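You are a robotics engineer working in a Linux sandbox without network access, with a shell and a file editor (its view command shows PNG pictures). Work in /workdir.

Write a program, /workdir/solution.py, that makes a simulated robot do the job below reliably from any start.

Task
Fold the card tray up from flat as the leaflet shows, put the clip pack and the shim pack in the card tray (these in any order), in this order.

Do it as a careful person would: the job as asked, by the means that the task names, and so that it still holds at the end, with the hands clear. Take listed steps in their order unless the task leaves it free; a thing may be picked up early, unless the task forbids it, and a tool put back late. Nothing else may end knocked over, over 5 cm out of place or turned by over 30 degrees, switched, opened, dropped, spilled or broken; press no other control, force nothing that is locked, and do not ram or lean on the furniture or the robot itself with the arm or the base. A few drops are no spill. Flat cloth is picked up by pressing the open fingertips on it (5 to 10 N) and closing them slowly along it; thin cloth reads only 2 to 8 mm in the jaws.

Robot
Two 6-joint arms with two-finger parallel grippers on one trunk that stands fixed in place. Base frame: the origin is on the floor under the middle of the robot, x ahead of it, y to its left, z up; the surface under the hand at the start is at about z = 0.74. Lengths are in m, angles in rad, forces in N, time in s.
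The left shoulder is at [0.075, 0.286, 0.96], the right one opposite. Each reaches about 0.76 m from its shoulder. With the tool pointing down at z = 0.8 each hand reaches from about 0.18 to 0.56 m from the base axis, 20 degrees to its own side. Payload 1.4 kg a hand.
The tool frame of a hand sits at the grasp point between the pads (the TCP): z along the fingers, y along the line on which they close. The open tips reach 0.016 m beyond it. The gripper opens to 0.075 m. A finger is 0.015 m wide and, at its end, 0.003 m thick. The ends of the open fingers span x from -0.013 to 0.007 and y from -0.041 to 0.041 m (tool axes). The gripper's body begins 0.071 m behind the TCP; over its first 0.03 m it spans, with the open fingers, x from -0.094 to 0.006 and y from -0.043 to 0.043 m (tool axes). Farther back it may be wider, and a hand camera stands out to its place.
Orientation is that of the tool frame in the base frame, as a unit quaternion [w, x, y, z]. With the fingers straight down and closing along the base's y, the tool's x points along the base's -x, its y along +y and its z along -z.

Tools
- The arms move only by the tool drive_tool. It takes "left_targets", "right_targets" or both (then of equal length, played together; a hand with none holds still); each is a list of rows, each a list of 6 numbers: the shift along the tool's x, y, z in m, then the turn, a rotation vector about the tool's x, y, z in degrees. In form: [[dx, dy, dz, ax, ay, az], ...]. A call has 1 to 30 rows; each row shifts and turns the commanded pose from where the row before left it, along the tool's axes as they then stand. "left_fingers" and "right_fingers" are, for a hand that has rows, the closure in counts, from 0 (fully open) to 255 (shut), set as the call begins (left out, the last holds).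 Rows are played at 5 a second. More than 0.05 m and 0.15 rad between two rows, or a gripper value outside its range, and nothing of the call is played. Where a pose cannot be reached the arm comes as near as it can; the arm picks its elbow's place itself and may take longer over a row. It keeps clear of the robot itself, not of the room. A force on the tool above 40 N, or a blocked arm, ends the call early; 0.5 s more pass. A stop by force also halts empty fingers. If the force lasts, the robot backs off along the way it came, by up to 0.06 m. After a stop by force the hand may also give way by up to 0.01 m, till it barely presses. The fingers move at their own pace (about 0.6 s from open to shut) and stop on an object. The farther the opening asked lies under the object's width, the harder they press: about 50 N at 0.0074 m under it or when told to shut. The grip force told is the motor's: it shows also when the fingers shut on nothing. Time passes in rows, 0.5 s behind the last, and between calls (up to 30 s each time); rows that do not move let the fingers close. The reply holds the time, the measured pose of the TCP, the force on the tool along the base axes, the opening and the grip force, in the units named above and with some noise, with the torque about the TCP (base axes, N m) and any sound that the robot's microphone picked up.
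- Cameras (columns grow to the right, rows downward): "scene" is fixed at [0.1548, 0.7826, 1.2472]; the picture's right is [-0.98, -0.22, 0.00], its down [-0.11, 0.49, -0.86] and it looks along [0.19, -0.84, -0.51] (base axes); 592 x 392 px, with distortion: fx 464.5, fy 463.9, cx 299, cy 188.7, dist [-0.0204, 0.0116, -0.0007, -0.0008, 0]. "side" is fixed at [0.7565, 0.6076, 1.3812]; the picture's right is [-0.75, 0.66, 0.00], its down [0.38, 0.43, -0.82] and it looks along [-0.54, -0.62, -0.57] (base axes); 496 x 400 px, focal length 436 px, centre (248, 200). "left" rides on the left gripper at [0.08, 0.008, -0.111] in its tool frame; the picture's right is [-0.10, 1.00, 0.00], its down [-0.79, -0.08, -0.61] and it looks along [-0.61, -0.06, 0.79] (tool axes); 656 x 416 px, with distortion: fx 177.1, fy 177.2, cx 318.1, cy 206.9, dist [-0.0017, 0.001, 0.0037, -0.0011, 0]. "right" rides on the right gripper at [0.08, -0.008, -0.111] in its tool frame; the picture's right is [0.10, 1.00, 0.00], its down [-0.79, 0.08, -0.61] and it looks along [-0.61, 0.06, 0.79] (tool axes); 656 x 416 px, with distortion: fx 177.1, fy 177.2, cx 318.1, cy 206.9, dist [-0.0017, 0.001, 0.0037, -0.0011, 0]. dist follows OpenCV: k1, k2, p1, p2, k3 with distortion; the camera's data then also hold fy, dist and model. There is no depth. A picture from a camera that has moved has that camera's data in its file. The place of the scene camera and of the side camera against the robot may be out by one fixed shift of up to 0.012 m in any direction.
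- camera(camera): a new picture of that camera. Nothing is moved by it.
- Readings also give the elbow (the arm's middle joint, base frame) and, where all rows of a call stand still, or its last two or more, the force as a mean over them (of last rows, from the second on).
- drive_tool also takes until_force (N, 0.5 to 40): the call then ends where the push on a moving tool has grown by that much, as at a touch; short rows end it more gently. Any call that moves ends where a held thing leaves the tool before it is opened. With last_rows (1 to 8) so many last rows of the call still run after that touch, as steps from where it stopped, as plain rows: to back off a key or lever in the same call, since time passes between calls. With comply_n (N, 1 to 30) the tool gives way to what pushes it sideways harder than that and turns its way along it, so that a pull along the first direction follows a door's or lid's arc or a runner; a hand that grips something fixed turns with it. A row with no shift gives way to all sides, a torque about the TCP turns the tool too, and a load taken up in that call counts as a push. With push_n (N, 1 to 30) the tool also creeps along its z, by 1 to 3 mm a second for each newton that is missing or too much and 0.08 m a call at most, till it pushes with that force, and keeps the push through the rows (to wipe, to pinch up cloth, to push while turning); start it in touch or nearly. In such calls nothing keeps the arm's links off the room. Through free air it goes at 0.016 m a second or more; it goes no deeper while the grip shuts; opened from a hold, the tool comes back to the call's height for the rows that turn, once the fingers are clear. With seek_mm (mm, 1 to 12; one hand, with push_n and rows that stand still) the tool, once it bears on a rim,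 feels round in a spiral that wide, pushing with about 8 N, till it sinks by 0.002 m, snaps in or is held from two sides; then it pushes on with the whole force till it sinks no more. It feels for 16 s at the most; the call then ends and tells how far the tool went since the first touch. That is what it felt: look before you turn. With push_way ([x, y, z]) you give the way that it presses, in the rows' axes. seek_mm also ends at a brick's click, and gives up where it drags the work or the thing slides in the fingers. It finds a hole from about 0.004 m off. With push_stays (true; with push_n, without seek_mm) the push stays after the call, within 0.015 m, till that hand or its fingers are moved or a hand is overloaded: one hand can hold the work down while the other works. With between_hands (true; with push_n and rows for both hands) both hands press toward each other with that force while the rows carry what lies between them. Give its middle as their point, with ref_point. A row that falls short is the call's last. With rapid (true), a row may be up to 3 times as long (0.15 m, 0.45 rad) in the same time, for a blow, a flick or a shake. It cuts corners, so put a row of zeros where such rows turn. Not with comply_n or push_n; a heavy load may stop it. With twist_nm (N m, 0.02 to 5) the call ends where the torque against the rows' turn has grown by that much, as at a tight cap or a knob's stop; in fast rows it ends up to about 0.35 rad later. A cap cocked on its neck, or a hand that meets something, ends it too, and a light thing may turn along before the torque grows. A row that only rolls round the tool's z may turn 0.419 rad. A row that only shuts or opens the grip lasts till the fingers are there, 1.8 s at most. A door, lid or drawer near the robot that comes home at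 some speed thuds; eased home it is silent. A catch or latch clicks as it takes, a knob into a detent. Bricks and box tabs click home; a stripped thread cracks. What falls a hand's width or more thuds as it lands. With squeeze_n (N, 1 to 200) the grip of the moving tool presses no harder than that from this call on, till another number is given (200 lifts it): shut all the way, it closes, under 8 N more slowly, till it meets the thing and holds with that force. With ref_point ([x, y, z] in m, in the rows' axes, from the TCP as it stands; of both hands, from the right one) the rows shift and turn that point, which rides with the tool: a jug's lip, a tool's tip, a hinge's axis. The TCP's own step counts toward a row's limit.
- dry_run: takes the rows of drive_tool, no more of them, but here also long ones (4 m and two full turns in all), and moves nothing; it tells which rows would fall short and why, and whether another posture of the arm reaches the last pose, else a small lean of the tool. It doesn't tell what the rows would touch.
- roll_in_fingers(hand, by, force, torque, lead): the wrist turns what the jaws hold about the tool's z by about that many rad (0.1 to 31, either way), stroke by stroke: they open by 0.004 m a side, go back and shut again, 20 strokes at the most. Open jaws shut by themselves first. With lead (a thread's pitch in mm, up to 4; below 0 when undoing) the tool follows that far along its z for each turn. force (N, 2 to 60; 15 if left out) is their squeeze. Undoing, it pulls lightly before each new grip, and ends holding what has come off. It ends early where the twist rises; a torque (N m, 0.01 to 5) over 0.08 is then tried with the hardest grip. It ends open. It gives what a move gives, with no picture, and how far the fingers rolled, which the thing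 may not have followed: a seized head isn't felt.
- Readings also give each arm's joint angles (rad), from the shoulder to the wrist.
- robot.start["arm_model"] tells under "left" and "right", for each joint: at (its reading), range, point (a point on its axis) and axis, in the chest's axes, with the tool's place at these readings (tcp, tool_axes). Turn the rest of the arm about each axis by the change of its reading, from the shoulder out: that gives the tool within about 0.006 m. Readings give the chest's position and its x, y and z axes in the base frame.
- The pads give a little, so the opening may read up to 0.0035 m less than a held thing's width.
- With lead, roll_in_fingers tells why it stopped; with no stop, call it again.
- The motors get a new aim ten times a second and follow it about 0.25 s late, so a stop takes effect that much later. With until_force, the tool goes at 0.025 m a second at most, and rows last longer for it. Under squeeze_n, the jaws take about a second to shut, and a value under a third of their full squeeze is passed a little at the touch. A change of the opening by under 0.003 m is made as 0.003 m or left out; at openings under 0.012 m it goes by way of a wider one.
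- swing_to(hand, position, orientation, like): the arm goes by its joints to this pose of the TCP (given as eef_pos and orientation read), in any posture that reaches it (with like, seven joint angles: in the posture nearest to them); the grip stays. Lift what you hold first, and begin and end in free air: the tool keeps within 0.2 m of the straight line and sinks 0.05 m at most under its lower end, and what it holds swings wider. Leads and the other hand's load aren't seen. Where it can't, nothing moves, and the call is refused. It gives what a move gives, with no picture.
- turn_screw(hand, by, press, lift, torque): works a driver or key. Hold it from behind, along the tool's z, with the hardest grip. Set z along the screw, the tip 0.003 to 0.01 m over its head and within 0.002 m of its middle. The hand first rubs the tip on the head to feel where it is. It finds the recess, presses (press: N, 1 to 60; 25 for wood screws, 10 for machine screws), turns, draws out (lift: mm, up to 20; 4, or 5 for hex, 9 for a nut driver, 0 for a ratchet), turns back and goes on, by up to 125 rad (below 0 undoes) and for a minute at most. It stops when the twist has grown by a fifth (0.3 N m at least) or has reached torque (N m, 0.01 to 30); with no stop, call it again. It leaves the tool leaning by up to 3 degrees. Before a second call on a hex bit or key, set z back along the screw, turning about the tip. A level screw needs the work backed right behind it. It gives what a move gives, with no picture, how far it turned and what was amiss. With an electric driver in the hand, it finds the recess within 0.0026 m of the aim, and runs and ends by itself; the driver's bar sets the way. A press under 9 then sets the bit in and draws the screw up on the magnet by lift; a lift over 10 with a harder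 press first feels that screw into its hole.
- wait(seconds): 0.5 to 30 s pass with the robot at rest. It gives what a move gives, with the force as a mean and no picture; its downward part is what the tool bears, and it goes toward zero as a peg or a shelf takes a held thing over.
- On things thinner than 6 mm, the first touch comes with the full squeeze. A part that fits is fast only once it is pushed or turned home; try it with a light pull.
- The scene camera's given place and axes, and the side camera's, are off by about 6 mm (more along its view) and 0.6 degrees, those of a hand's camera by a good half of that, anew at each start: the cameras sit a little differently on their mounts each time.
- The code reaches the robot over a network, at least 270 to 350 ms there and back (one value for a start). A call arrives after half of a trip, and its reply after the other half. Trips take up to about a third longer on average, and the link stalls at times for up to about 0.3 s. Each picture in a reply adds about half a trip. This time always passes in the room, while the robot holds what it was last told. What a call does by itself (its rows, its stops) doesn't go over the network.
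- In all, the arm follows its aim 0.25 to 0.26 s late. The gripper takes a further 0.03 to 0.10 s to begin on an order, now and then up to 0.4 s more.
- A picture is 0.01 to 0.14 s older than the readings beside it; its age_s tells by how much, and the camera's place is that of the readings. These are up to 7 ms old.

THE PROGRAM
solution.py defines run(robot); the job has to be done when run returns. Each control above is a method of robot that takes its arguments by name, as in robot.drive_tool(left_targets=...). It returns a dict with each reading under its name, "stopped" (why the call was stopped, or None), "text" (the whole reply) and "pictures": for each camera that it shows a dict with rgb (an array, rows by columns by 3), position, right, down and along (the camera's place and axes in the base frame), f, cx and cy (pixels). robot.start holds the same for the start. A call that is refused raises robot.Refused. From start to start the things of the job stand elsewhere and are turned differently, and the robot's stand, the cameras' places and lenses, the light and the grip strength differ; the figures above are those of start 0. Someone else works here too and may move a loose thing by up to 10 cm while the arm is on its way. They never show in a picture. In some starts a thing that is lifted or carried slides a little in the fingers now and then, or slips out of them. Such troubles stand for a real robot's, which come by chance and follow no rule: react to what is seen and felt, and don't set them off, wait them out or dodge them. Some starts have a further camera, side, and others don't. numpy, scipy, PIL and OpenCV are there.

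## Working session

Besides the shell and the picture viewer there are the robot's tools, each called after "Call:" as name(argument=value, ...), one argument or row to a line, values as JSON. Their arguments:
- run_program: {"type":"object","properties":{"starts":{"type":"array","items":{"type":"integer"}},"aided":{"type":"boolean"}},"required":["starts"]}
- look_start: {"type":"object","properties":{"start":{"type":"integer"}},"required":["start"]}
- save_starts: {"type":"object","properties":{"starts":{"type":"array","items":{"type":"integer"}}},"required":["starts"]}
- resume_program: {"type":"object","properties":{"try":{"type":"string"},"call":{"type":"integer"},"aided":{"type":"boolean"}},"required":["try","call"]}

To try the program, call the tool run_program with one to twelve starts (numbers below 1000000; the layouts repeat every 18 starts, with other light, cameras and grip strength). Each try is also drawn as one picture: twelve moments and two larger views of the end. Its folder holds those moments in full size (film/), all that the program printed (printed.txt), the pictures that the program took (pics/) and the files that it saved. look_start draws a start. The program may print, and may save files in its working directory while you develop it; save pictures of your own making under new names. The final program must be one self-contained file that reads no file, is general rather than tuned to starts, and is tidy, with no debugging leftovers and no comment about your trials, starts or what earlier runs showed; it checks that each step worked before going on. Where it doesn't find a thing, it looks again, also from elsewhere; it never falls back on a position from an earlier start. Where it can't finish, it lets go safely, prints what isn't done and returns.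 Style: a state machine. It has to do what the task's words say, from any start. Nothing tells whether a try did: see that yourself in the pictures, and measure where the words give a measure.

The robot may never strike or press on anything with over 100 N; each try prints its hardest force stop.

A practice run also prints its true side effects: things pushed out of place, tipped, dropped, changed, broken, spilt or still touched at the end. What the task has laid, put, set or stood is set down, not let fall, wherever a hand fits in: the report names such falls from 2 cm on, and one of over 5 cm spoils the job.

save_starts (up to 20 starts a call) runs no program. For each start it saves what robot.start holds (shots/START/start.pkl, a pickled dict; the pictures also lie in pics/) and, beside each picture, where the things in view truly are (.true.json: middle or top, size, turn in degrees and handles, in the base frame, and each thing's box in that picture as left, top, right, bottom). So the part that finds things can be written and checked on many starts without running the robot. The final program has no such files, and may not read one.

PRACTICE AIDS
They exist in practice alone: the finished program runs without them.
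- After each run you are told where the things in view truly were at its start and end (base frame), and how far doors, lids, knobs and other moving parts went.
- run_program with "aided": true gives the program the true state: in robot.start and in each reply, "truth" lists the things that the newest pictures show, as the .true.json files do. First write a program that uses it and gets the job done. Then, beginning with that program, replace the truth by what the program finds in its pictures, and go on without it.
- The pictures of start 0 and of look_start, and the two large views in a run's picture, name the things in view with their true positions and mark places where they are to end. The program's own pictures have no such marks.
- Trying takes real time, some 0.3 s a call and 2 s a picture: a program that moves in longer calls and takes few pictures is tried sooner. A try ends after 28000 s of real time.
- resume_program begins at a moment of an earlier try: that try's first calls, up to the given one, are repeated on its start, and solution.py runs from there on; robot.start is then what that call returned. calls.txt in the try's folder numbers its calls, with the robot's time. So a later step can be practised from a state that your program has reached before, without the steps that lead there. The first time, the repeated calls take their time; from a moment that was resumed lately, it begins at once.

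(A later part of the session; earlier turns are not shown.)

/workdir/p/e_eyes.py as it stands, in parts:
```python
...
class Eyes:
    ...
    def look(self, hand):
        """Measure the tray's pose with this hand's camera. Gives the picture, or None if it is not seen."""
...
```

```bash
cd /workdir && cat > tr.sh <<'E'
grep -v '^look.*ok' runs/$1*/trace.txt | grep -v MARK | sed -E 's/[LR][bf]E=[0-9-]+ //g; s/off\(.*//; s/[LR]I=9[89] [LR]O=90 [LR]T=8[01] //' | cut -c1-160
E
bash tr.sh 070
```

```text
pinch 314 l p(-7 200 -5) e(-1 2 -2) F(3 -3 24) w74.2 | b=74 f=75 tray(411 37 -1) 
lift 317 l p(-6 200 12) e(0 5 -3) F(-2 1 19) w62.6 | LI=24 LT=7 b=74 f=75 tray(411 37 -1) 
flap 321 LI=10 b=74 f=75
p0 325 l p(-0 206 16) e(6 15 -1) F(4 8 3) w50.0 | LI=10 b=74 f=75 tray(411 37 -1) 
p1 326 l p(-6 133 111) e(-0 6 -5) F(6 3 -1) w50.0 | LI=20 LO=54 LT=9 b=74 f=75 tray(411 37 -1) 
roll 330 l p(-7 192 43) e(-1 5 -1) F(3 3 -2) w30.1 | LI=17 LO=34 LT=5 b=74 f=75 tray(411 37 -1) 
roll 331 l p(-7 161 63) e(-1 5 -4) F(5 4 -2) w29.7 | LI=15 LO=57 LT=5 b=74 f=75 tray(411 37 -1) 
roll 332 l p(-8 119 76) e(-2 -3 1) F(5 3 -2) w29.7 | LI=15 LO=84 LT=5 b=74 f=75 tray(411 37 -1) 
roll 333 l p(-9 102 74) e(-3 -4 -0) F(5 4 -0) w29.7 | LI=19 LO=93 LT=9 b=74 f=75 tray(411 37 -1) 
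roll 334 l p(-8 93 67) e(-2 -7 -1) F(0 3 1) w36.0 | LI=26 LO=95 LT=27 b=74 f=75 tray(411 37 -1) 
roll 335 l p(-8 92 60) e(-2 -7 -4) F(0 1 2) w40.3 | LI=28 LO=94 LT=46 b=74 f=75 tray(411 37 -1) 
roll 336 l p(-8 91 61) e(-2 4 -6) F(-0 3 -2) w60.2 | LI=25 LO=95 LT=47 b=74 f=75 tray(411 37 -1) 
r1 336 l p(-8 91 61) e(-2 4 -6) F(-0 3 -2) w60.2 | LI=25 LO=95 LT=47 b=74 f=75 tray(411 37 -1) 
grip 343 r p(-62 -63 24) e(4 -1 0) F(-5 -3 1) w2.1 | LI=24 LO=90 LT=48 b=74 f=92 tray(414 29 -1) TILT1 
grip 350 r p(68 -61 22) e(0 1 -2) F(5 2 0) w2.1 | LI=23 LO=90 LT=46 b=89 f=86 tray(416 27 0) 
roll 352 l p(-9 79 50) e(-3 -5 -6) F(-6 3 3) w60.2 | LI=25 LO=90 LT=72 b=89 f=86 tray(416 27 0) 
roll 353 l p(-7 80 37) e(-1 -5 -8) F(-6 5 3) w57.4 | LI=25 LO=90 LT=91 b=89 f=86 tray(416 27 0) 
roll 354 l p(-7 83 26) e(-1 -4 -5) F(-1 -1 5) w49.3 | LI=31 LO=90 LT=98 b=89 f=86 tray(416 26 0) 
roll 355 l p(-6 91 17) e(0 -2 -7) F(-0 -2 4) w36.7 | LI=50 LO=90 LT=99 b=89 f=86 tray(416 26 -1) 
r2 355 l p(-6 91 17) e(0 -2 -7) F(-0 -2 4) w36.7 | LI=50 LO=90 LT=99 b=89 f=86 tray(416 26 -1) 
shut 356 l p(-5 103 15) e(1 -1 -4) F(6 -3 6) w8.4 | LI=109 LO=90 LT=71 b=89 f=85 tray(416 25 -1) 
slide 358 l p(-5 103 14) e(1 -2 -2) F(2 -1 11) w9.1 | LI=102 LO=90 LT=78 b=89 f=85 tray(416 25 -1) 
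  ! 359 heard: click, click
slide 359 l p(-5 103 3) e(1 -2 -9) F(-1 -2 10) w9.5 | b=89 f=88 tray(416 26 -1) 
* endleft 371 b=89 f=88 tray(415 26 -1) 
pinch 386 r p(-6 -202 -5) e(-0 -4 -2) F(-0 1 21) w72.1 | b=89 f=88 tray(414 29 -1) 
lift 389 r p(-5 -201 11) e(1 -5 -4) F(-1 -2 22) w63.3 | RI=18 RT=12 b=89 f=88 tray(415 29 -1) 
flap 393 RI=8 b=89 f=88
p0 397 r p(0 -203 16) e(6 -12 -1) F(4 -5 0) w49.7 | RI=10 b=89 f=88 tray(415 29 -1) 
p1 398 r p(-3 -131 114) e(3 -4 -2) F(1 -2 -2) w49.7 | RI=20 RO=55 RT=10 b=87 f=87 tray(415 29 -1) 
roll 402 r p(-6 -192 43) e(0 -4 -1) F(5 -4 -2) w29.7 | RI=19 RO=30 RT=9 b=86 f=86 tray(415 29 -1) 
roll 403 r p(-6 -158 65) e(0 -2 -2) F(3 -2 -3) w29.7 | RI=14 RO=58 RT=5 b=86 f=86 tray(415 29 -1) 
roll 404 r p(-5 -119 76) e(1 3 0) F(4 -1 -2) w29.7 | RI=14 RO=83 RT=5 b=87 f=87 tray(415 29 -1) 
roll 405 r p(-7 -103 76) e(-1 4 2) F(-3 -5 2) w29.7 | RI=18 RO=90 RT=10 b=87 f=87 tray(415 29 -1) 
roll 406 r p(-7 -95 67) e(-1 5 -1) F(-0 -3 2) w35.7 | RI=24 RO=90 RT=35 b=87 f=87 tray(415 29 -1) 
roll 407 r p(-7 -94 57) e(-1 5 -8) F(-4 -3 4) w39.9 | RI=24 RO=90 RT=60 b=87 f=87 tray(415 29 -1) 
roll 408 r p(-6 -86 62) e(0 1 -5) F(-3 -4 2) w59.8 | RI=19 RO=90 RT=56 b=87 f=87 tray(415 29 -1) 
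r1 408 r p(-6 -86 62) e(0 1 -5) F(-3 -4 2) w59.8 | RI=19 RO=90 RT=56 b=87 f=87 tray(415 29 -1) 
grip 415 l p(-61 61 25) e(5 -1 1) F(-4 1 0) w2.1 | RI=20 RO=90 RT=57 b=87 f=91 tray(416 31 -1) TILT1 
grip 422 l p(69 63 22) e(1 1 -2) F(7 -1 0) w2.1 | LI=98 LO=90 LT=82 RI=19 RO=90 RT=55 b=89 f=91 tray(418 32 -1) 
roll 424 r p(-7 -79 50) e(-1 4 -7) F(-5 -5 2) w59.8 | LI=98 LO=90 LT=82 RI=22 RO=90 RT=75 b=89 f=91 tray(418 32 -1) 
roll 425 r p(-5 -81 37) e(1 4 -8) F(-4 -4 2) w57.0 | LI=98 LO=90 LT=82 RI=22 RO=90 RT=93 b=89 f=91 tray(418 32 -1) 
roll 426 r p(-6 -85 26) e(0 2 -5) F(1 0 5) w49.0 | LI=98 LO=90 LT=82 RI=30 RO=90 RT=100 b=89 f=91 tray(417 33 -1) 
roll 427 r p(-7 -92 15) e(-1 1 -9) F(-0 1 4) w35.3 | LI=98 LO=90 LT=82 RI=50 RO=90 RT=99 b=89 f=91 tray(417 33 -1) 
r2 427 r p(-7 -92 15) e(-1 1 -9) F(-0 1 4) w35.3 | LI=98 LO=90 LT=82 RI=50 RO=90 RT=99 b=89 f=91 tray(417 33 -1) 
shut 428 r p(-6 -105 15) e(-0 -1 -4) F(6 4 5) w8.4 | LI=98 LO=90 LT=82 RI=110 RO=90 RT=70 b=89 f=91 tray(417 33 -1) 
slide 430 r p(-7 -105 13) e(-1 0 -3) F(0 2 10) w9.1 | LI=98 LO=90 LT=82 RI=106 RO=90 RT=74 b=89 f=91 tray(417 33 -1) 
  ! 431 heard: click, click
slide 431 r p(-7 -105 4) e(-1 0 -8) F(0 1 9) w9.5 | LI=98 LO=90 LT=82 b=89 f=91 tray(417 33 -1) 
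* endright 443 LI=98 LO=90 LT=82 b=90 f=91 tray(417 33 -1) 
cpu 6
```

```bash
cd /workdir && ls -la . p x runs | head -150 && wc -l p/*.py x/*.py && cat mk2.sh
```

```text
.:
total 129296
drwxr-xr-x 11 agent agent      4096 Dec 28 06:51 .
drwxr-xr-x 22 root  root       4096 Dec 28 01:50 ..
drwxr-xr-x  2 agent agent      4096 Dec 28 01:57 __pycache__
-rw-r--r--  1 agent agent       750 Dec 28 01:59 an1.py
-rw-r--r--  1 agent agent       726 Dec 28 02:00 an2.py
-rw-r--r--  1 agent agent       685 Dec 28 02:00 an3.py
-rw-r--r--  1 agent agent      2229 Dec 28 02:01 an4.py
-rw-r--r--  1 agent agent      1193 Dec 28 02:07 an5.py
-rw-r--r--  1 agent agent       761 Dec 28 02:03 an6.py
-rw-r--r--  1 agent agent      2069 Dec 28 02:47 an7.py
-rw-r--r--  1 agent agent       986 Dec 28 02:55 an8.py
-rw-r--r--  1 agent agent       782 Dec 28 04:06 an9.py
-rw-r--r--  1 agent agent       636 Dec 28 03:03 dump.py
-rw-r--r--  1 agent agent       910 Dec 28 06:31 lv.py
-rwxr-xr-x  1 agent agent       730 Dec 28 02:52 mk.sh
-rwxr-xr-x  1 agent agent       582 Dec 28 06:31 mk2.sh
-rw-r--r--  1 agent agent      1077 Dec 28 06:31 mont.py
drwxr-xr-x  2 agent agent      4096 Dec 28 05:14 p
drwxr-xr-x  2 agent agent      4096 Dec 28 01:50 pics
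-rw-r--r--  1 agent agent      1139 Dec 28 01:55 rect0.py
-rw-r--r--  1 agent agent       883 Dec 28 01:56 rect1.py
-rw-r--r--  1 agent agent 131298918 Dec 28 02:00 res2.pkl
drwxr-xr-x 76 agent agent      4096 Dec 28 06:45 runs
-rw-r--r--  1 agent agent       938 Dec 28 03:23 scan1.py
drwxr-xr-x 38 agent agent      4096 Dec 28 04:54 shots
-rw-r--r--  1 agent agent      2288 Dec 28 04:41 sim.py
-rw-r--r--  1 agent agent      3558 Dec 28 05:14 sim2.py
-rw-r--r--  1 agent agent    468600 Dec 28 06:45 solution.py
drwxr-xr-x  2 agent agent      4096 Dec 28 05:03 src
drwxr-xr-x  3 agent agent      4096 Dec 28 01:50 start0
-rw-r--r--  1 agent agent      1004 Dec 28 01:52 summ.py
-rw-r--r--  1 agent agent    481700 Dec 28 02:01 tm.npy
-rw-r--r--  1 agent agent       975 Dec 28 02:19 top.py
-rw-r--r--  1 agent agent       155 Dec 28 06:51 tr.sh
-rw-r--r--  1 agent agent       184 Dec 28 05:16 trace.txt
-rw-r--r--  1 agent agent       345 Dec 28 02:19 txt.py
drwxr-xr-x  2 agent agent      4096 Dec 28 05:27 v
drwxr-xr-x  2 agent agent      4096 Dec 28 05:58 x

p:
total 80
drwxr-xr-x  2 agent agent  4096 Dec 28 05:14 .
drwxr-xr-x 11 agent agent  4096 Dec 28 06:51 ..
-rw-r--r--  1 agent agent  5305 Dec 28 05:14 a_geom.py
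-rw-r--r--  1 agent agent  3335 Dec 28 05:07 b_tray.py
-rw-r--r--  1 agent agent  7493 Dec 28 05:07 c_vis.py
-rw-r--r--  1 agent agent 12571 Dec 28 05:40 d_rig.py
-rw-r--r--  1 agent agent  4336 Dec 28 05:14 e_eyes.py
-rw-r--r--  1 agent agent 15604 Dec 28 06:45 f_ops.py
-rw-r--r--  1 agent agent  1503 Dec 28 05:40 g_job.py
-rw-r--r--  1 agent agent  4701 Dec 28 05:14 z_dev.py

runs:
total 304
drwxr-xr-x 76 agent agent 4096 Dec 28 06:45 .
drwxr-xr-x 11 agent agent 4096 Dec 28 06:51 ..
drwxr-xr-x  4 agent agent 4096 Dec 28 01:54 002_start0
drwxr-xr-x  4 agent agent 4096 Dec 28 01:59 003_start6
drwxr-xr-x  4 agent agent 4096 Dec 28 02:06 004_start6
drwxr-xr-x  4 agent agent 4096 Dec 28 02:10 005_start6
drwxr-xr-x  4 agent agent 4096 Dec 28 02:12 006_start6
drwxr-xr-x  4 agent agent 4096 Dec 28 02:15 007_start6
drwxr-xr-x  4 agent agent 4096 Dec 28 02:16 008_start6
drwxr-xr-x  4 agent agent 4096 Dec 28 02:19 009_start6
drwxr-xr-x  4 agent agent 4096 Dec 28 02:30 010_start0
drwxr-xr-x  4 agent agent 4096 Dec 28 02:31 011_start0
drwxr-xr-x  4 agent agent 4096 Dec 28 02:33 012_start16
drwxr-xr-x  4 agent agent 4096 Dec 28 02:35 013_start6
drwxr-xr-x  4 agent agent 4096 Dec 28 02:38 014_start6
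drwxr-xr-x  4 agent agent 4096 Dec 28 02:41 015_start6
drwxr-xr-x  4 agent agent 4096 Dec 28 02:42 016_start6
drwxr-xr-x  4 agent agent 4096 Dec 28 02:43 017_start6
drwxr-xr-x  4 agent agent 4096 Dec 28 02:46 018_start6
drwxr-xr-x  4 agent agent 4096 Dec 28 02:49 019_start6
drwxr-xr-x  4 agent agent 4096 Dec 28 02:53 020_start6
drwxr-xr-x  4 agent agent 4096 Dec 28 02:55 021_start11
drwxr-xr-x  4 agent agent 4096 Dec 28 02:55 021_start6
drwxr-xr-x  4 agent agent 4096 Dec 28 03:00 022_start6
drwxr-xr-x  4 agent agent 4096 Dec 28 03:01 023_start6
drwxr-xr-x  4 agent agent 4096 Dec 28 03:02 024_start6
drwxr-xr-x  4 agent agent 4096 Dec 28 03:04 025_start6
drwxr-xr-x  4 agent agent 4096 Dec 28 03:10 026_start6
drwxr-xr-x  4 agent agent 4096 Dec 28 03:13 027_start6
drwxr-xr-x  3 agent agent 4096 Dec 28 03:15 028_start6
drwxr-xr-x  4 agent agent 4096 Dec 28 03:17 029_start6
drwxr-xr-x  4 agent agent 4096 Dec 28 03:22 030_start6
drwxr-xr-x  4 agent agent 4096 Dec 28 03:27 031_start6
drwxr-xr-x  4 agent agent 4096 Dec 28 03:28 032_start6
drwxr-xr-x  3 agent agent 4096 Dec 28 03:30 033_start6
drwxr-xr-x  4 agent agent 4096 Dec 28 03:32 034_start6
drwxr-xr-x  4 agent agent 4096 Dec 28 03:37 035_start6
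drwxr-xr-x  4 agent agent 4096 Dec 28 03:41 036_start6
drwxr-xr-x  4 agent agent 4096 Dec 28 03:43 037_start6
drwxr-xr-x  4 agent agent 4096 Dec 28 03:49 038_start6
drwxr-xr-x  4 agent agent 4096 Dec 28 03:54 039_start6
drwxr-xr-x  4 agent agent 4096 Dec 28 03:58 040_start6
drwxr-xr-x  4 agent agent 4096 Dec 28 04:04 041_start6
drwxr-xr-x  4 agent agent 4096 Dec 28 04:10 042_start6
drwxr-xr-x  4 agent agent 4096 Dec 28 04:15 043_start6
drwxr-xr-x  4 agent agent 4096 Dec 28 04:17 044_start6
drwxr-xr-x  4 agent agent 4096 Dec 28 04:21 045_start6
drwxr-xr-x  4 agent agent 4096 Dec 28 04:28 046_start6
drwxr-xr-x  4 agent agent 4096 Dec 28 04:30 047_start6
drwxr-xr-x  4 agent agent 4096 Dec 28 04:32 048_start6
drwxr-xr-x  4 agent agent 4096 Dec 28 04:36 049_start6
drwxr-xr-x  3 agent agent 4096 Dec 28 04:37 050_start6
drwxr-xr-x  3 agent agent 4096 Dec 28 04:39 051_start6
drwxr-xr-x  3 agent agent 4096 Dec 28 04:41 052_start6
drwxr-xr-x  3 agent agent 4096 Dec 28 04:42 053_start6
drwxr-xr-x  3 agent agent 4096 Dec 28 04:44 054_start6
drwxr-xr-x  3 agent agent 4096 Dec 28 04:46 055_start6
drwxr-xr-x  4 agent agent 4096 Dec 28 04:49 056_start6
drwxr-xr-x  3 agent agent 4096 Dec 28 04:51 057_start6
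drwxr-xr-x  3 agent agent 4096 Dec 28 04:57 059_start6
drwxr-xr-x  3 agent agent 4096 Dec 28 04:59 060_start6
drwxr-xr-x  4 agent agent 4096 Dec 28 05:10 061_start1
drwxr-xr-x  4 agent agent 4096 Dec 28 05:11 061_start16
drwxr-xr-x  4 agent agent 4096 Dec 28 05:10 061_start5
drwxr-xr-x  4 agent agent 4096 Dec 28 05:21 062_start16
drwxr-xr-x  4 agent agent 4096 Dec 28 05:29 063_start16
drwxr-xr-x  4 agent agent 4096 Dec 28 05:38 064_start16
drwxr-xr-x  4 agent agent 4096 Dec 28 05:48 065_start16
drwxr-xr-x  4 agent agent 4096 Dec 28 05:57 066_start16
drwxr-xr-x  4 agent agent 4096 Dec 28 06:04 067_start16
drwxr-xr-x  4 agent agent 4096 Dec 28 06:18 068_start0
drwxr-xr-x  4 agent agent 4096 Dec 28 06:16 068_start13
drwxr-xr-x  4 agent agent 4096 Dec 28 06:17 068_start2
drwxr-xr-x  4 agent agent 4096 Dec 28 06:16 068_start8
drwxr-xr-x  4 agent agent 4096 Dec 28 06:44 069_start13
drwxr-xr-x  4 agent agent 4096 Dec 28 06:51 070_start13

x:
total 20
drwxr-xr-x  2 agent agent 4096 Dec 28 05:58 .
drwxr-xr-x 11 agent agent 4096 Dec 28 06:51 ..
-rw-r--r--  1 agent agent  479 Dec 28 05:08 cal.py
-rw-r--r--  1 agent agent 1877 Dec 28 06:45 fold.py
-rw-r--r--  1 agent agent  138 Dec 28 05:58 t.py
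  169 p/a_geom.py
   65 p/b_tray.py
  153 p/c_vis.py
  260 p/d_rig.py
   90 p/e_eyes.py
  304 p/f_ops.py
   39 p/g_job.py
   70 p/z_dev.py
    9 x/cal.py
   32 x/fold.py
    2 x/t.py
 1193 total
#!/bin/bash
# usage: mk2.sh exp [rundir mark]
cd /workdir; python3 - "$@" <<'P'
import sys,pickle,base64,zlib,glob
s=''.join(open(n).read() for n in sorted(glob.glob('p/[a-z]_*.py')))
st=None
if len(sys.argv)>2:
    r=glob.glob('runs/%s*'%sys.argv[2])[0];st=pickle.load(open(r+'/states.pkl','rb'))[sys.argv[3]];print('resume',r,'call',st['n'])
s+='STATE=pickle.loads(__import__("zlib").decompress(__import__("base64").b64decode(%r)))\n'%base64.b64encode(zlib.compress(pickle.dumps(st)))
s+=open(f'x/{sys.argv[1]}.py').read();open('solution.py','w').write(s);compile(s,'s','exec')
P
```

```bash
cd /workdir && cat p/a_geom.py p/b_tray.py
```

```text
"""Fold the card tray up from its blank, then put the clip pack and the shim pack into it.

Poses are 4x4 matrices in metres. The tray's frame lies in the middle of the top face of its
base, with X across the tray (away from the robot), Y along it (to the left) and Z up.
Points of the tray are written in millimetres and angles in degrees.
"""
import itertools

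import cv2
import numpy as np
from scipy.optimize import least_squares, minimize
from scipy.spatial.transform import Rotation

HANDS = ('left', 'right')
SIGN = {'left': 1, 'right': -1}
OTHER = {'left': 'right', 'right': 'left'}
NEAR, FAR = -1, 1
TABLE = 0.74
CARD = 0.003
DOWN = np.diag([-1.0, 1.0, -1.0])
TIP = (0.0, 0.0, 0.016)
OPEN = 75.0


class Trouble(Exception):
    """A step went wrong in a way that calls for letting go and looking again."""


# ---------------------------------------------------------------- geometry

def pose(R=np.eye(3), p=(0, 0, 0)):
    T = np.eye(4)
    T[:3, :3], T[:3, 3] = R, p
    return T


def rot(vector):
    return Rotation.from_rotvec(vector).as_matrix()


def rotvec(R):
    return Rotation.from_matrix(R).as_rotvec()


def Rx(degrees):
    return rot([np.radians(degrees), 0, 0])


def Ry(degrees):
    return rot([0, np.radians(degrees), 0])


def Rz(degrees):
    return rot([0, 0, np.radians(degrees)])


def sind(degrees):
    return np.sin(np.radians(degrees))


def cosd(degrees):
    return np.cos(np.radians(degrees))


def inv(T):
    return pose(T[:3, :3].T, -T[:3, :3].T @ T[:3, 3])


def apply(T, points):
    return np.asarray(points, float) @ T[:3, :3].T + T[:3, 3]


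def from_axes(axes, position):
    u, _, v = np.linalg.svd(np.array(axes, float).T)
    return pose(u @ v, position)


def from_six(six):
    return pose(rot(six[3:6]), six[:3])


def to_six(T):
    return np.r_[T[:3, 3], rotvec(T[:3, :3])]


def flat_pose(x, y, yaw, z=TABLE + CARD):
    return pose(Rz(yaw), (x, y, z))


def yaw_of(T):
    return np.degrees(np.arctan2(T[1, 0], T[0, 0]))


def wrap(degrees, period=180):
    return (degrees + period / 2) % period - period / 2


def raised(T, height):
    return pose(p=(0, 0, height / 1000)) @ T


def interpolate(start, ways, step, turn):
    """Poses along straight lines through ways, at most step (m) and turn (rad) apart."""
    out = []
    for end in ways:
        shift, spin = end[:3, 3] - start[:3, 3], rotvec(start[:3, :3].T @ end[:3, :3])
        n = int(np.ceil(max(np.linalg.norm(shift) / step, np.linalg.norm(spin) / turn, 1e-6)))
        out += [pose(start[:3, :3] @ rot(spin * k / n), start[:3, 3] + shift * k / n) for k in range(1, n + 1)]
        start = end
    return out


def tool(point, yaw=0, rx=0, ry=0, at=TIP):
    """The downward tool with its point `at` on `point` (mm), turned by yaw, then leant about X and Y."""
    R = Ry(ry) @ Rx(rx) @ Rz(yaw) @ DOWN
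    return pose(R, np.array(point) / 1000 - R @ np.array(at))


class Kinematics:
    """The six moving joints of one arm, as robot.start describes them."""
    MOVING = [0, 1, 3, 4, 5, 6]
    ELBOW_STRETCHED = 0.45

    def __init__(self, model, chest):
        self.zero, self.limits, points, axes = (
            np.array(model[key], float)[self.MOVING] for key in ('at', 'range', 'point', 'axis'))
        self.limits[2, 0] = self.ELBOW_STRETCHED
        self.points = points + chest
        self.axes = axes / np.linalg.norm(axes, axis=1)[:, None]
        self.skews = [np.cross(np.eye(3), axis) for axis in self.axes]
        self.tool = from_axes(model['tool_axes'], np.array(model['tcp']) + chest)

    def chain(self, q):
        """The tool's pose, and each joint's axis and a point on it."""
        T, link = np.eye(4), np.eye(4)
        axes, points = np.zeros((6, 3)), np.zeros((6, 3))
        for i, (turn, K) in enumerate(zip(q - self.zero, self.skews)):
            axes[i] = T[:3, :3] @ self.axes[i]
            points[i] = T[:3, :3] @ self.points[i] + T[:3, 3]
            link[:3, :3] = np.eye(3) + np.sin(turn) * K + (1 - np.cos(turn)) * K @ K
            link[:3, 3] = self.points[i] - link[:3, :3] @ self.points[i]
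            T = T @ link
        return T @ self.tool, axes, points

    def forward(self, q):
        return self.chain(q)[0]

    def jacobian(self, q):
        T, axes, points = self.chain(q)
        return T, np.vstack([np.cross(axes, T[:3, 3] - points).T, axes.T])

    def inverse(self, goal, q, margin=-0.1, turn_weight=0.2):
        """Joint angles near q for the goal, and the shift and turn that remain."""
        weight = np.array([1, 1, 1] + [turn_weight] * 3)
        for _ in range(60):
            T, J = self.jacobian(q)
            error = np.r_[goal[:3, 3] - T[:3, 3], rotvec(goal[:3, :3] @ T[:3, :3].T)]
            J = J * weight[:, None]
            free = np.ones(6)
            for _ in range(2):
                dq = np.linalg.solve((J * free).T @ (J * free) + 1e-5 * np.eye(6), free * (J.T @ (error * weight)))
                free *= ~((q <= self.limits[:, 0] + margin) & (dq < 0) | (q >= self.limits[:, 1] - margin) & (dq > 0))
            if np.abs(dq).max() < 5e-5:
                break
            q = np.clip(q + dq * min(1, 0.4 / np.abs(dq).max()),
                        self.limits[:, 0] + margin, self.limits[:, 1] - margin)
        return q, np.linalg.norm(error[:3]), np.linalg.norm(error[3:])


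# ---------------------------------------------------------------- the tray's blank

WALL_CREASE, WALL_HEIGHT = 66.5, 61.5
EAR_CREASE = 105.0
OUTER_CREASE, TOP_CREASE, INNER_CREASE, FLAP_END = 108.2, 171.3, 178.0, 237.3
FOLDS = ([('wall', side) for side in (NEAR, FAR)]
         + [('ear', side, end) for side in (NEAR, FAR) for end in (1, -1)]
         + [(part, end) for end in (1, -1) for part in ('outer', 'top', 'inner')])
FLAT = dict.fromkeys(FOLDS, 0.0)


def hinge(R, x, y):
    """The turn R about the point (x, y) of the blank's middle plane."""
    point = np.array([x / 1000, y / 1000, -CARD / 2])
    return pose(R, point - R @ point)


def panels(angles):
    """Corners (m) of every panel at these fold angles. A panel's crease joins its last and first corner."""
    def corners(T, outline):
        return apply(T, np.c_[np.array(outline) / 1000, np.full(len(outline), -CARD / 2)])

    def strip(T, end, near, far, near_half, far_half):
        return corners(T, [(-near_half, end * near), (-far_half, end * far), (far_half, end * far),
                           (near_half, end * near)])

    out = {'base': strip(np.eye(4), 1, -OUTER_CREASE, OUTER_CREASE, WALL_CREASE, WALL_CREASE)}
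    for side in (NEAR, FAR):
        T = hinge(Ry(-side * angles['wall', side]), side * WALL_CREASE, 0)
        rim = WALL_CREASE + WALL_HEIGHT
        out['wall', side] = corners(T, [(side * x, y * EAR_CREASE) for x, y in
                                        ((WALL_CREASE, -1), (rim, -1), (rim, 1), (WALL_CREASE, 1))])
        for end in (1, -1):
            ear = [(126.3, EAR_CREASE), (123, 141.5), (110.6, 165.5), (71, 165.5), (70, EAR_CREASE)]
            out['ear', side, end] = corners(T @ hinge(Rx(end * angles['ear', side, end]), 0, end * EAR_CREASE),
                                            [(side * x, end * y) for x, y in ear])
    for end in (1, -1):
        T = np.eye(4)
        for part, near, far, halves in (('outer', OUTER_CREASE, TOP_CREASE, (67.7, 67.7)),
                                        ('top', TOP_CREASE, INNER_CREASE, (64.2, 64.2)),
                                        ('inner', INNER_CREASE, FLAP_END, (64.2, 61))):
            T = T @ hinge(Rx(end * angles[part, end]), 0, end * near)
            out[part, end] = strip(T, end, near, far, *halves)
    return out


def draw_blank():
    """The flat blank at 1 px/mm, rows along Y: 1 on bare card, 0 on the table, the slots and the printed frame."""
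    half, fine = np.array([150, 260]), 8
    picture = np.zeros((2 * half[::-1] + 1) * fine, np.float32)

    def pixels(points):
        return [np.round((np.array(points) + half) * fine + (fine - 1) / 2).astype(np.int32)]

    for corners in panels(FLAT).values():
        cv2.fillPoly(picture, pixels(corners[:, :2] * 1000), 1)
    frame = []
    for sx, sy in ((1, 1), (-1, 1), (-1, -1), (1, -1)):
        for y0, y1, x0, x1, value in ((98.7, 103.3, 21.3, 49, 0), (237, 240.5, 25, 45, 1)):
            cv2.fillPoly(picture, pixels(np.array([(x0, y0), (x0, y1), (x1, y1), (x1, y0)]) * (sx, sy)), value)
        frame += [(sx * (46.4 + 6 * cosd(a)), sy * (79.2 + 6 * sind(a))) for a in np.linspace(0, 90, 6)[::sx * sy]]
    cv2.polylines(picture, pixels(frame), True, 0, int(1.6 * fine))
    return cv2.resize(picture, None, fx=1 / fine, fy=1 / fine, interpolation=cv2.INTER_AREA)
```

```bash
cd /workdir && cat p/c_vis.py
```

```text
# ---------------------------------------------------------------- pictures

CARD_WARMTH = 0.37


def blur(image, sigma):
    return cv2.GaussianBlur(image, (0, 0), sigma)


def disc(size):
    return cv2.getStructuringElement(cv2.MORPH_ELLIPSE, (size, size))


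def grid(half_x, half_y, step):
    """Points (m) of a level plane as a picture, rows along Y; the arguments are in mm."""
    x, y = np.meshgrid(np.arange(-half_x, half_x + step / 2, step), np.arange(-half_y, half_y + step / 2, step))
    return np.stack([x, y, 0 * x], -1) / 1000


class View:
    """A picture, its lens, and its colours measured against the grey of the room."""

    def __init__(self, picture):
        self.lens = picture
        self.pose = from_axes([picture[key] for key in ('right', 'down', 'along')], picture['position'])
        red, green, blue = np.log(picture['rgb'].astype(np.float32) + 3).transpose(2, 0, 1)
        self.light = (red + green + blue) / 3
        warm, greenish = red - blue, green - (red + blue) / 2
        soft_warm, soft_light = blur(warm, 1.5), blur(self.light, 1.5)
        bright = (soft_light > np.percentile(soft_light, 90) - 0.9) & (picture['rgb'].max(2) < 250)
        grey = np.percentile(soft_warm[bright], 30)
        for _ in range(3):
            neutral = bright & (np.abs(soft_warm - grey) < 0.15)
            grey = np.median(soft_warm[neutral])
        self.warm, self.greenish = warm - grey, greenish - np.median(greenish[neutral])
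        self.card = np.where(blur(self.greenish, 1) < 0.2, self.warm / CARD_WARMTH, 0).astype(np.float32)
        dark = (soft_warm - grey < CARD_WARMTH / 2) & (soft_light < np.median(soft_light[neutral]) - 0.5)
        dark = cv2.morphologyEx(dark.astype(np.uint8), cv2.MORPH_OPEN, disc(7))
        self.clear = 1 - cv2.dilate(dark, disc(9)).astype(np.float32)

    def project(self, points):
        """Pixels of points that are given in the camera's frame."""
        lens = self.lens
        depth = np.maximum(points[..., 2], 1e-3)
        x, y = points[..., 0] / depth, points[..., 1] / depth
        k1, k2, p1, p2, k3 = lens.get('dist', np.zeros(5))
        r = np.minimum(x * x + y * y, 6)
        scale = 1 + r * (k1 + r * (k2 + r * k3))
        xs, ys = np.clip(x, -3, 3), np.clip(y, -3, 3)
        return np.stack([lens['f'] * (x * scale + 2 * p1 * xs * ys + p2 * (r + 2 * xs * xs)) + lens['cx'],
                         lens.get('fy', lens['f']) * (y * scale + p1 * (r + 2 * ys * ys) + 2 * p2 * xs * ys)
                         + lens['cy']], -1)

    def sample(self, T, points, *maps):
        """The maps' values at a grid of points, which T takes into the camera's frame."""
        at = self.project(apply(T, points)).astype(np.float32)
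        return [cv2.remap(m, at[..., 0], at[..., 1], cv2.INTER_LINEAR) for m in maps]


def match(evidence, template, yaws, step):
    """Slide and turn a template over the evidence; both are centred pictures with step mm a pixel.

    Gives the best score and the template's pose against the evidence's centre.
    """
    size = int(np.hypot(*template.shape)) | 1
    padded = cv2.copyMakeBorder(evidence, *[size // 2] * 4, cv2.BORDER_CONSTANT)
    centre = (np.array(template.shape[::-1]) - 1) / 2
    best = (-np.inf, None)
    for yaw in yaws:
        turn = cv2.getRotationMatrix2D(tuple(centre), -float(yaw), 1)
        turn[:, 2] += size // 2 - centre
        _, score, _, at = cv2.minMaxLoc(
            cv2.matchTemplate(padded, cv2.warpAffine(template, turn, (size, size)), cv2.TM_CCORR))
        if score > best[0]:
            x, y = (at - (np.array(evidence.shape[::-1]) - 1) / 2) * step / 1000
            best = (score, flat_pose(x, y, yaw, 0))
    return best


def shrink(image, step):
    """Every step-th pixel of a centred picture, smoothed, with the centre kept."""
    rows, columns = (np.array(image.shape) // 2) % step
    return np.ascontiguousarray(blur(image, step / 2)[rows::step, columns::step])


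def find_blank(sights, blank, span, yaws):
    """Search (view, frame) pairs for the blank's outline; gives the share matched and its pose in the frame."""
    step = 5
    points = grid(*span, step)
    votes, weight = 0, 0
    for view, T in sights:
        card, clear = view.sample(T, points, np.clip(blur(view.card, 1), 0, 1), view.clear)
        votes, weight = votes + clear * (2 * card - 1), weight + clear
    inside = shrink(cv2.copyMakeBorder(blank, *[20] * 4, cv2.BORDER_CONSTANT), step)
    template = 2 * inside - cv2.dilate(inside, disc(15))
    score, found = match(votes / np.maximum(weight, 1), template, yaws, step)
    return score / np.abs(template).sum(), found


def align(view, T, template, sigmas, mask=1.0, prior=(0.02, 0.1)):
    """Refine the pose T (in the camera's frame) of a flat template, 1 px/mm, from coarse to fine.

    Gives the pose, the correlation reached and the information matrix of the pose.
    """
    points = grid(*np.array(template.shape[::-1]) // 2, 1)
    card = np.clip(view.card, -0.3, 1.3)
    for sigma in sigmas:
        seen, clear = view.sample(T, points, card, view.clear)
        clear = ((clear > 0.99) * mask).astype(np.float32)
        cover = blur(clear, sigma)
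        seen, wanted = (blur(image * clear, sigma) / (cover + 1e-4) for image in (seen, template))
        used = np.zeros(clear.shape, bool)
        stride = max(1, int(sigma / 1.5))
        used[::stride, ::stride] = True
        used &= (cover > 0.8) & (clear > 0)
        if used.sum() < 100:
            return T, 0.0, None
        gy, gx = (g[used] for g in np.gradient((seen + wanted) / 2, 0.001))
        x, y, _ = points[used].T
        eye = inv(T)[:3, 3]
        gz = (gx * (x - eye[0]) + gy * (y - eye[1])) / eye[2]
        J = np.stack([gx, gy, gz, gz * y, -gz * x, gy * x - gx * y, -wanted[used], -np.ones(len(x)), -x, -y], 1)
        error = (wanted - seen)[used]
        trust = 10 / (1 + ((points[used] - eye) ** 2).sum(1) / 0.15 ** 2)
        weight = trust
        for _ in range(3):
            information = (J.T * weight) @ J + np.diag([prior[0] ** -2] * 3 + [prior[1] ** -2] * 3 + [10, 10, 1, 1])
            change = np.linalg.solve(information, (J.T * weight) @ error)
            weight = trust / (1 + ((error - J @ change) / 0.15) ** 2)
        T = T @ from_six(change)
    return T, np.nan_to_num(np.corrcoef(seen[used], wanted[used])[0, 1]), information[:6, :6]


def find_fingertip(view, guess, along):
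    """The pixel of a dark finger's end near guess, or None; along is the finger's way in the picture."""
    fine = 4
    across = np.array([-along[1], along[0]])
    a, b = np.meshgrid(np.arange(-20 * fine, 20 * fine + 1) / fine, np.arange(-18 * fine, 26 * fine + 1) / fine)
    at = (guess + a[..., None] * across - b[..., None] * along).astype(np.float32)
    patch = cv2.remap(np.exp(view.light), at[..., 0], at[..., 1], cv2.INTER_CUBIC)
    finger, ground = np.percentile(patch[-6 * fine:], 8), np.median(patch[:20 * fine])
    count, labels = cv2.connectedComponents((patch < (finger + ground) / 2).astype(np.uint8))
    roots = np.bincount(labels[-1], minlength=count) * (np.arange(count) > 0)
    if ground < 1.5 * finger or not roots.any():
        return None
    shape = labels == roots.argmax()
    top = np.argmax(shape.sum(1) >= 1.5 * fine)
    end = shape[top + 2 * fine:top + 5 * fine]
    if top < 2 or not end.size or not 3 * fine < end.sum(1).mean() < 10 * fine:
        return None
    return guess + a[0][np.nonzero(end)[1]].mean() * across - b[top, 0] * along
```

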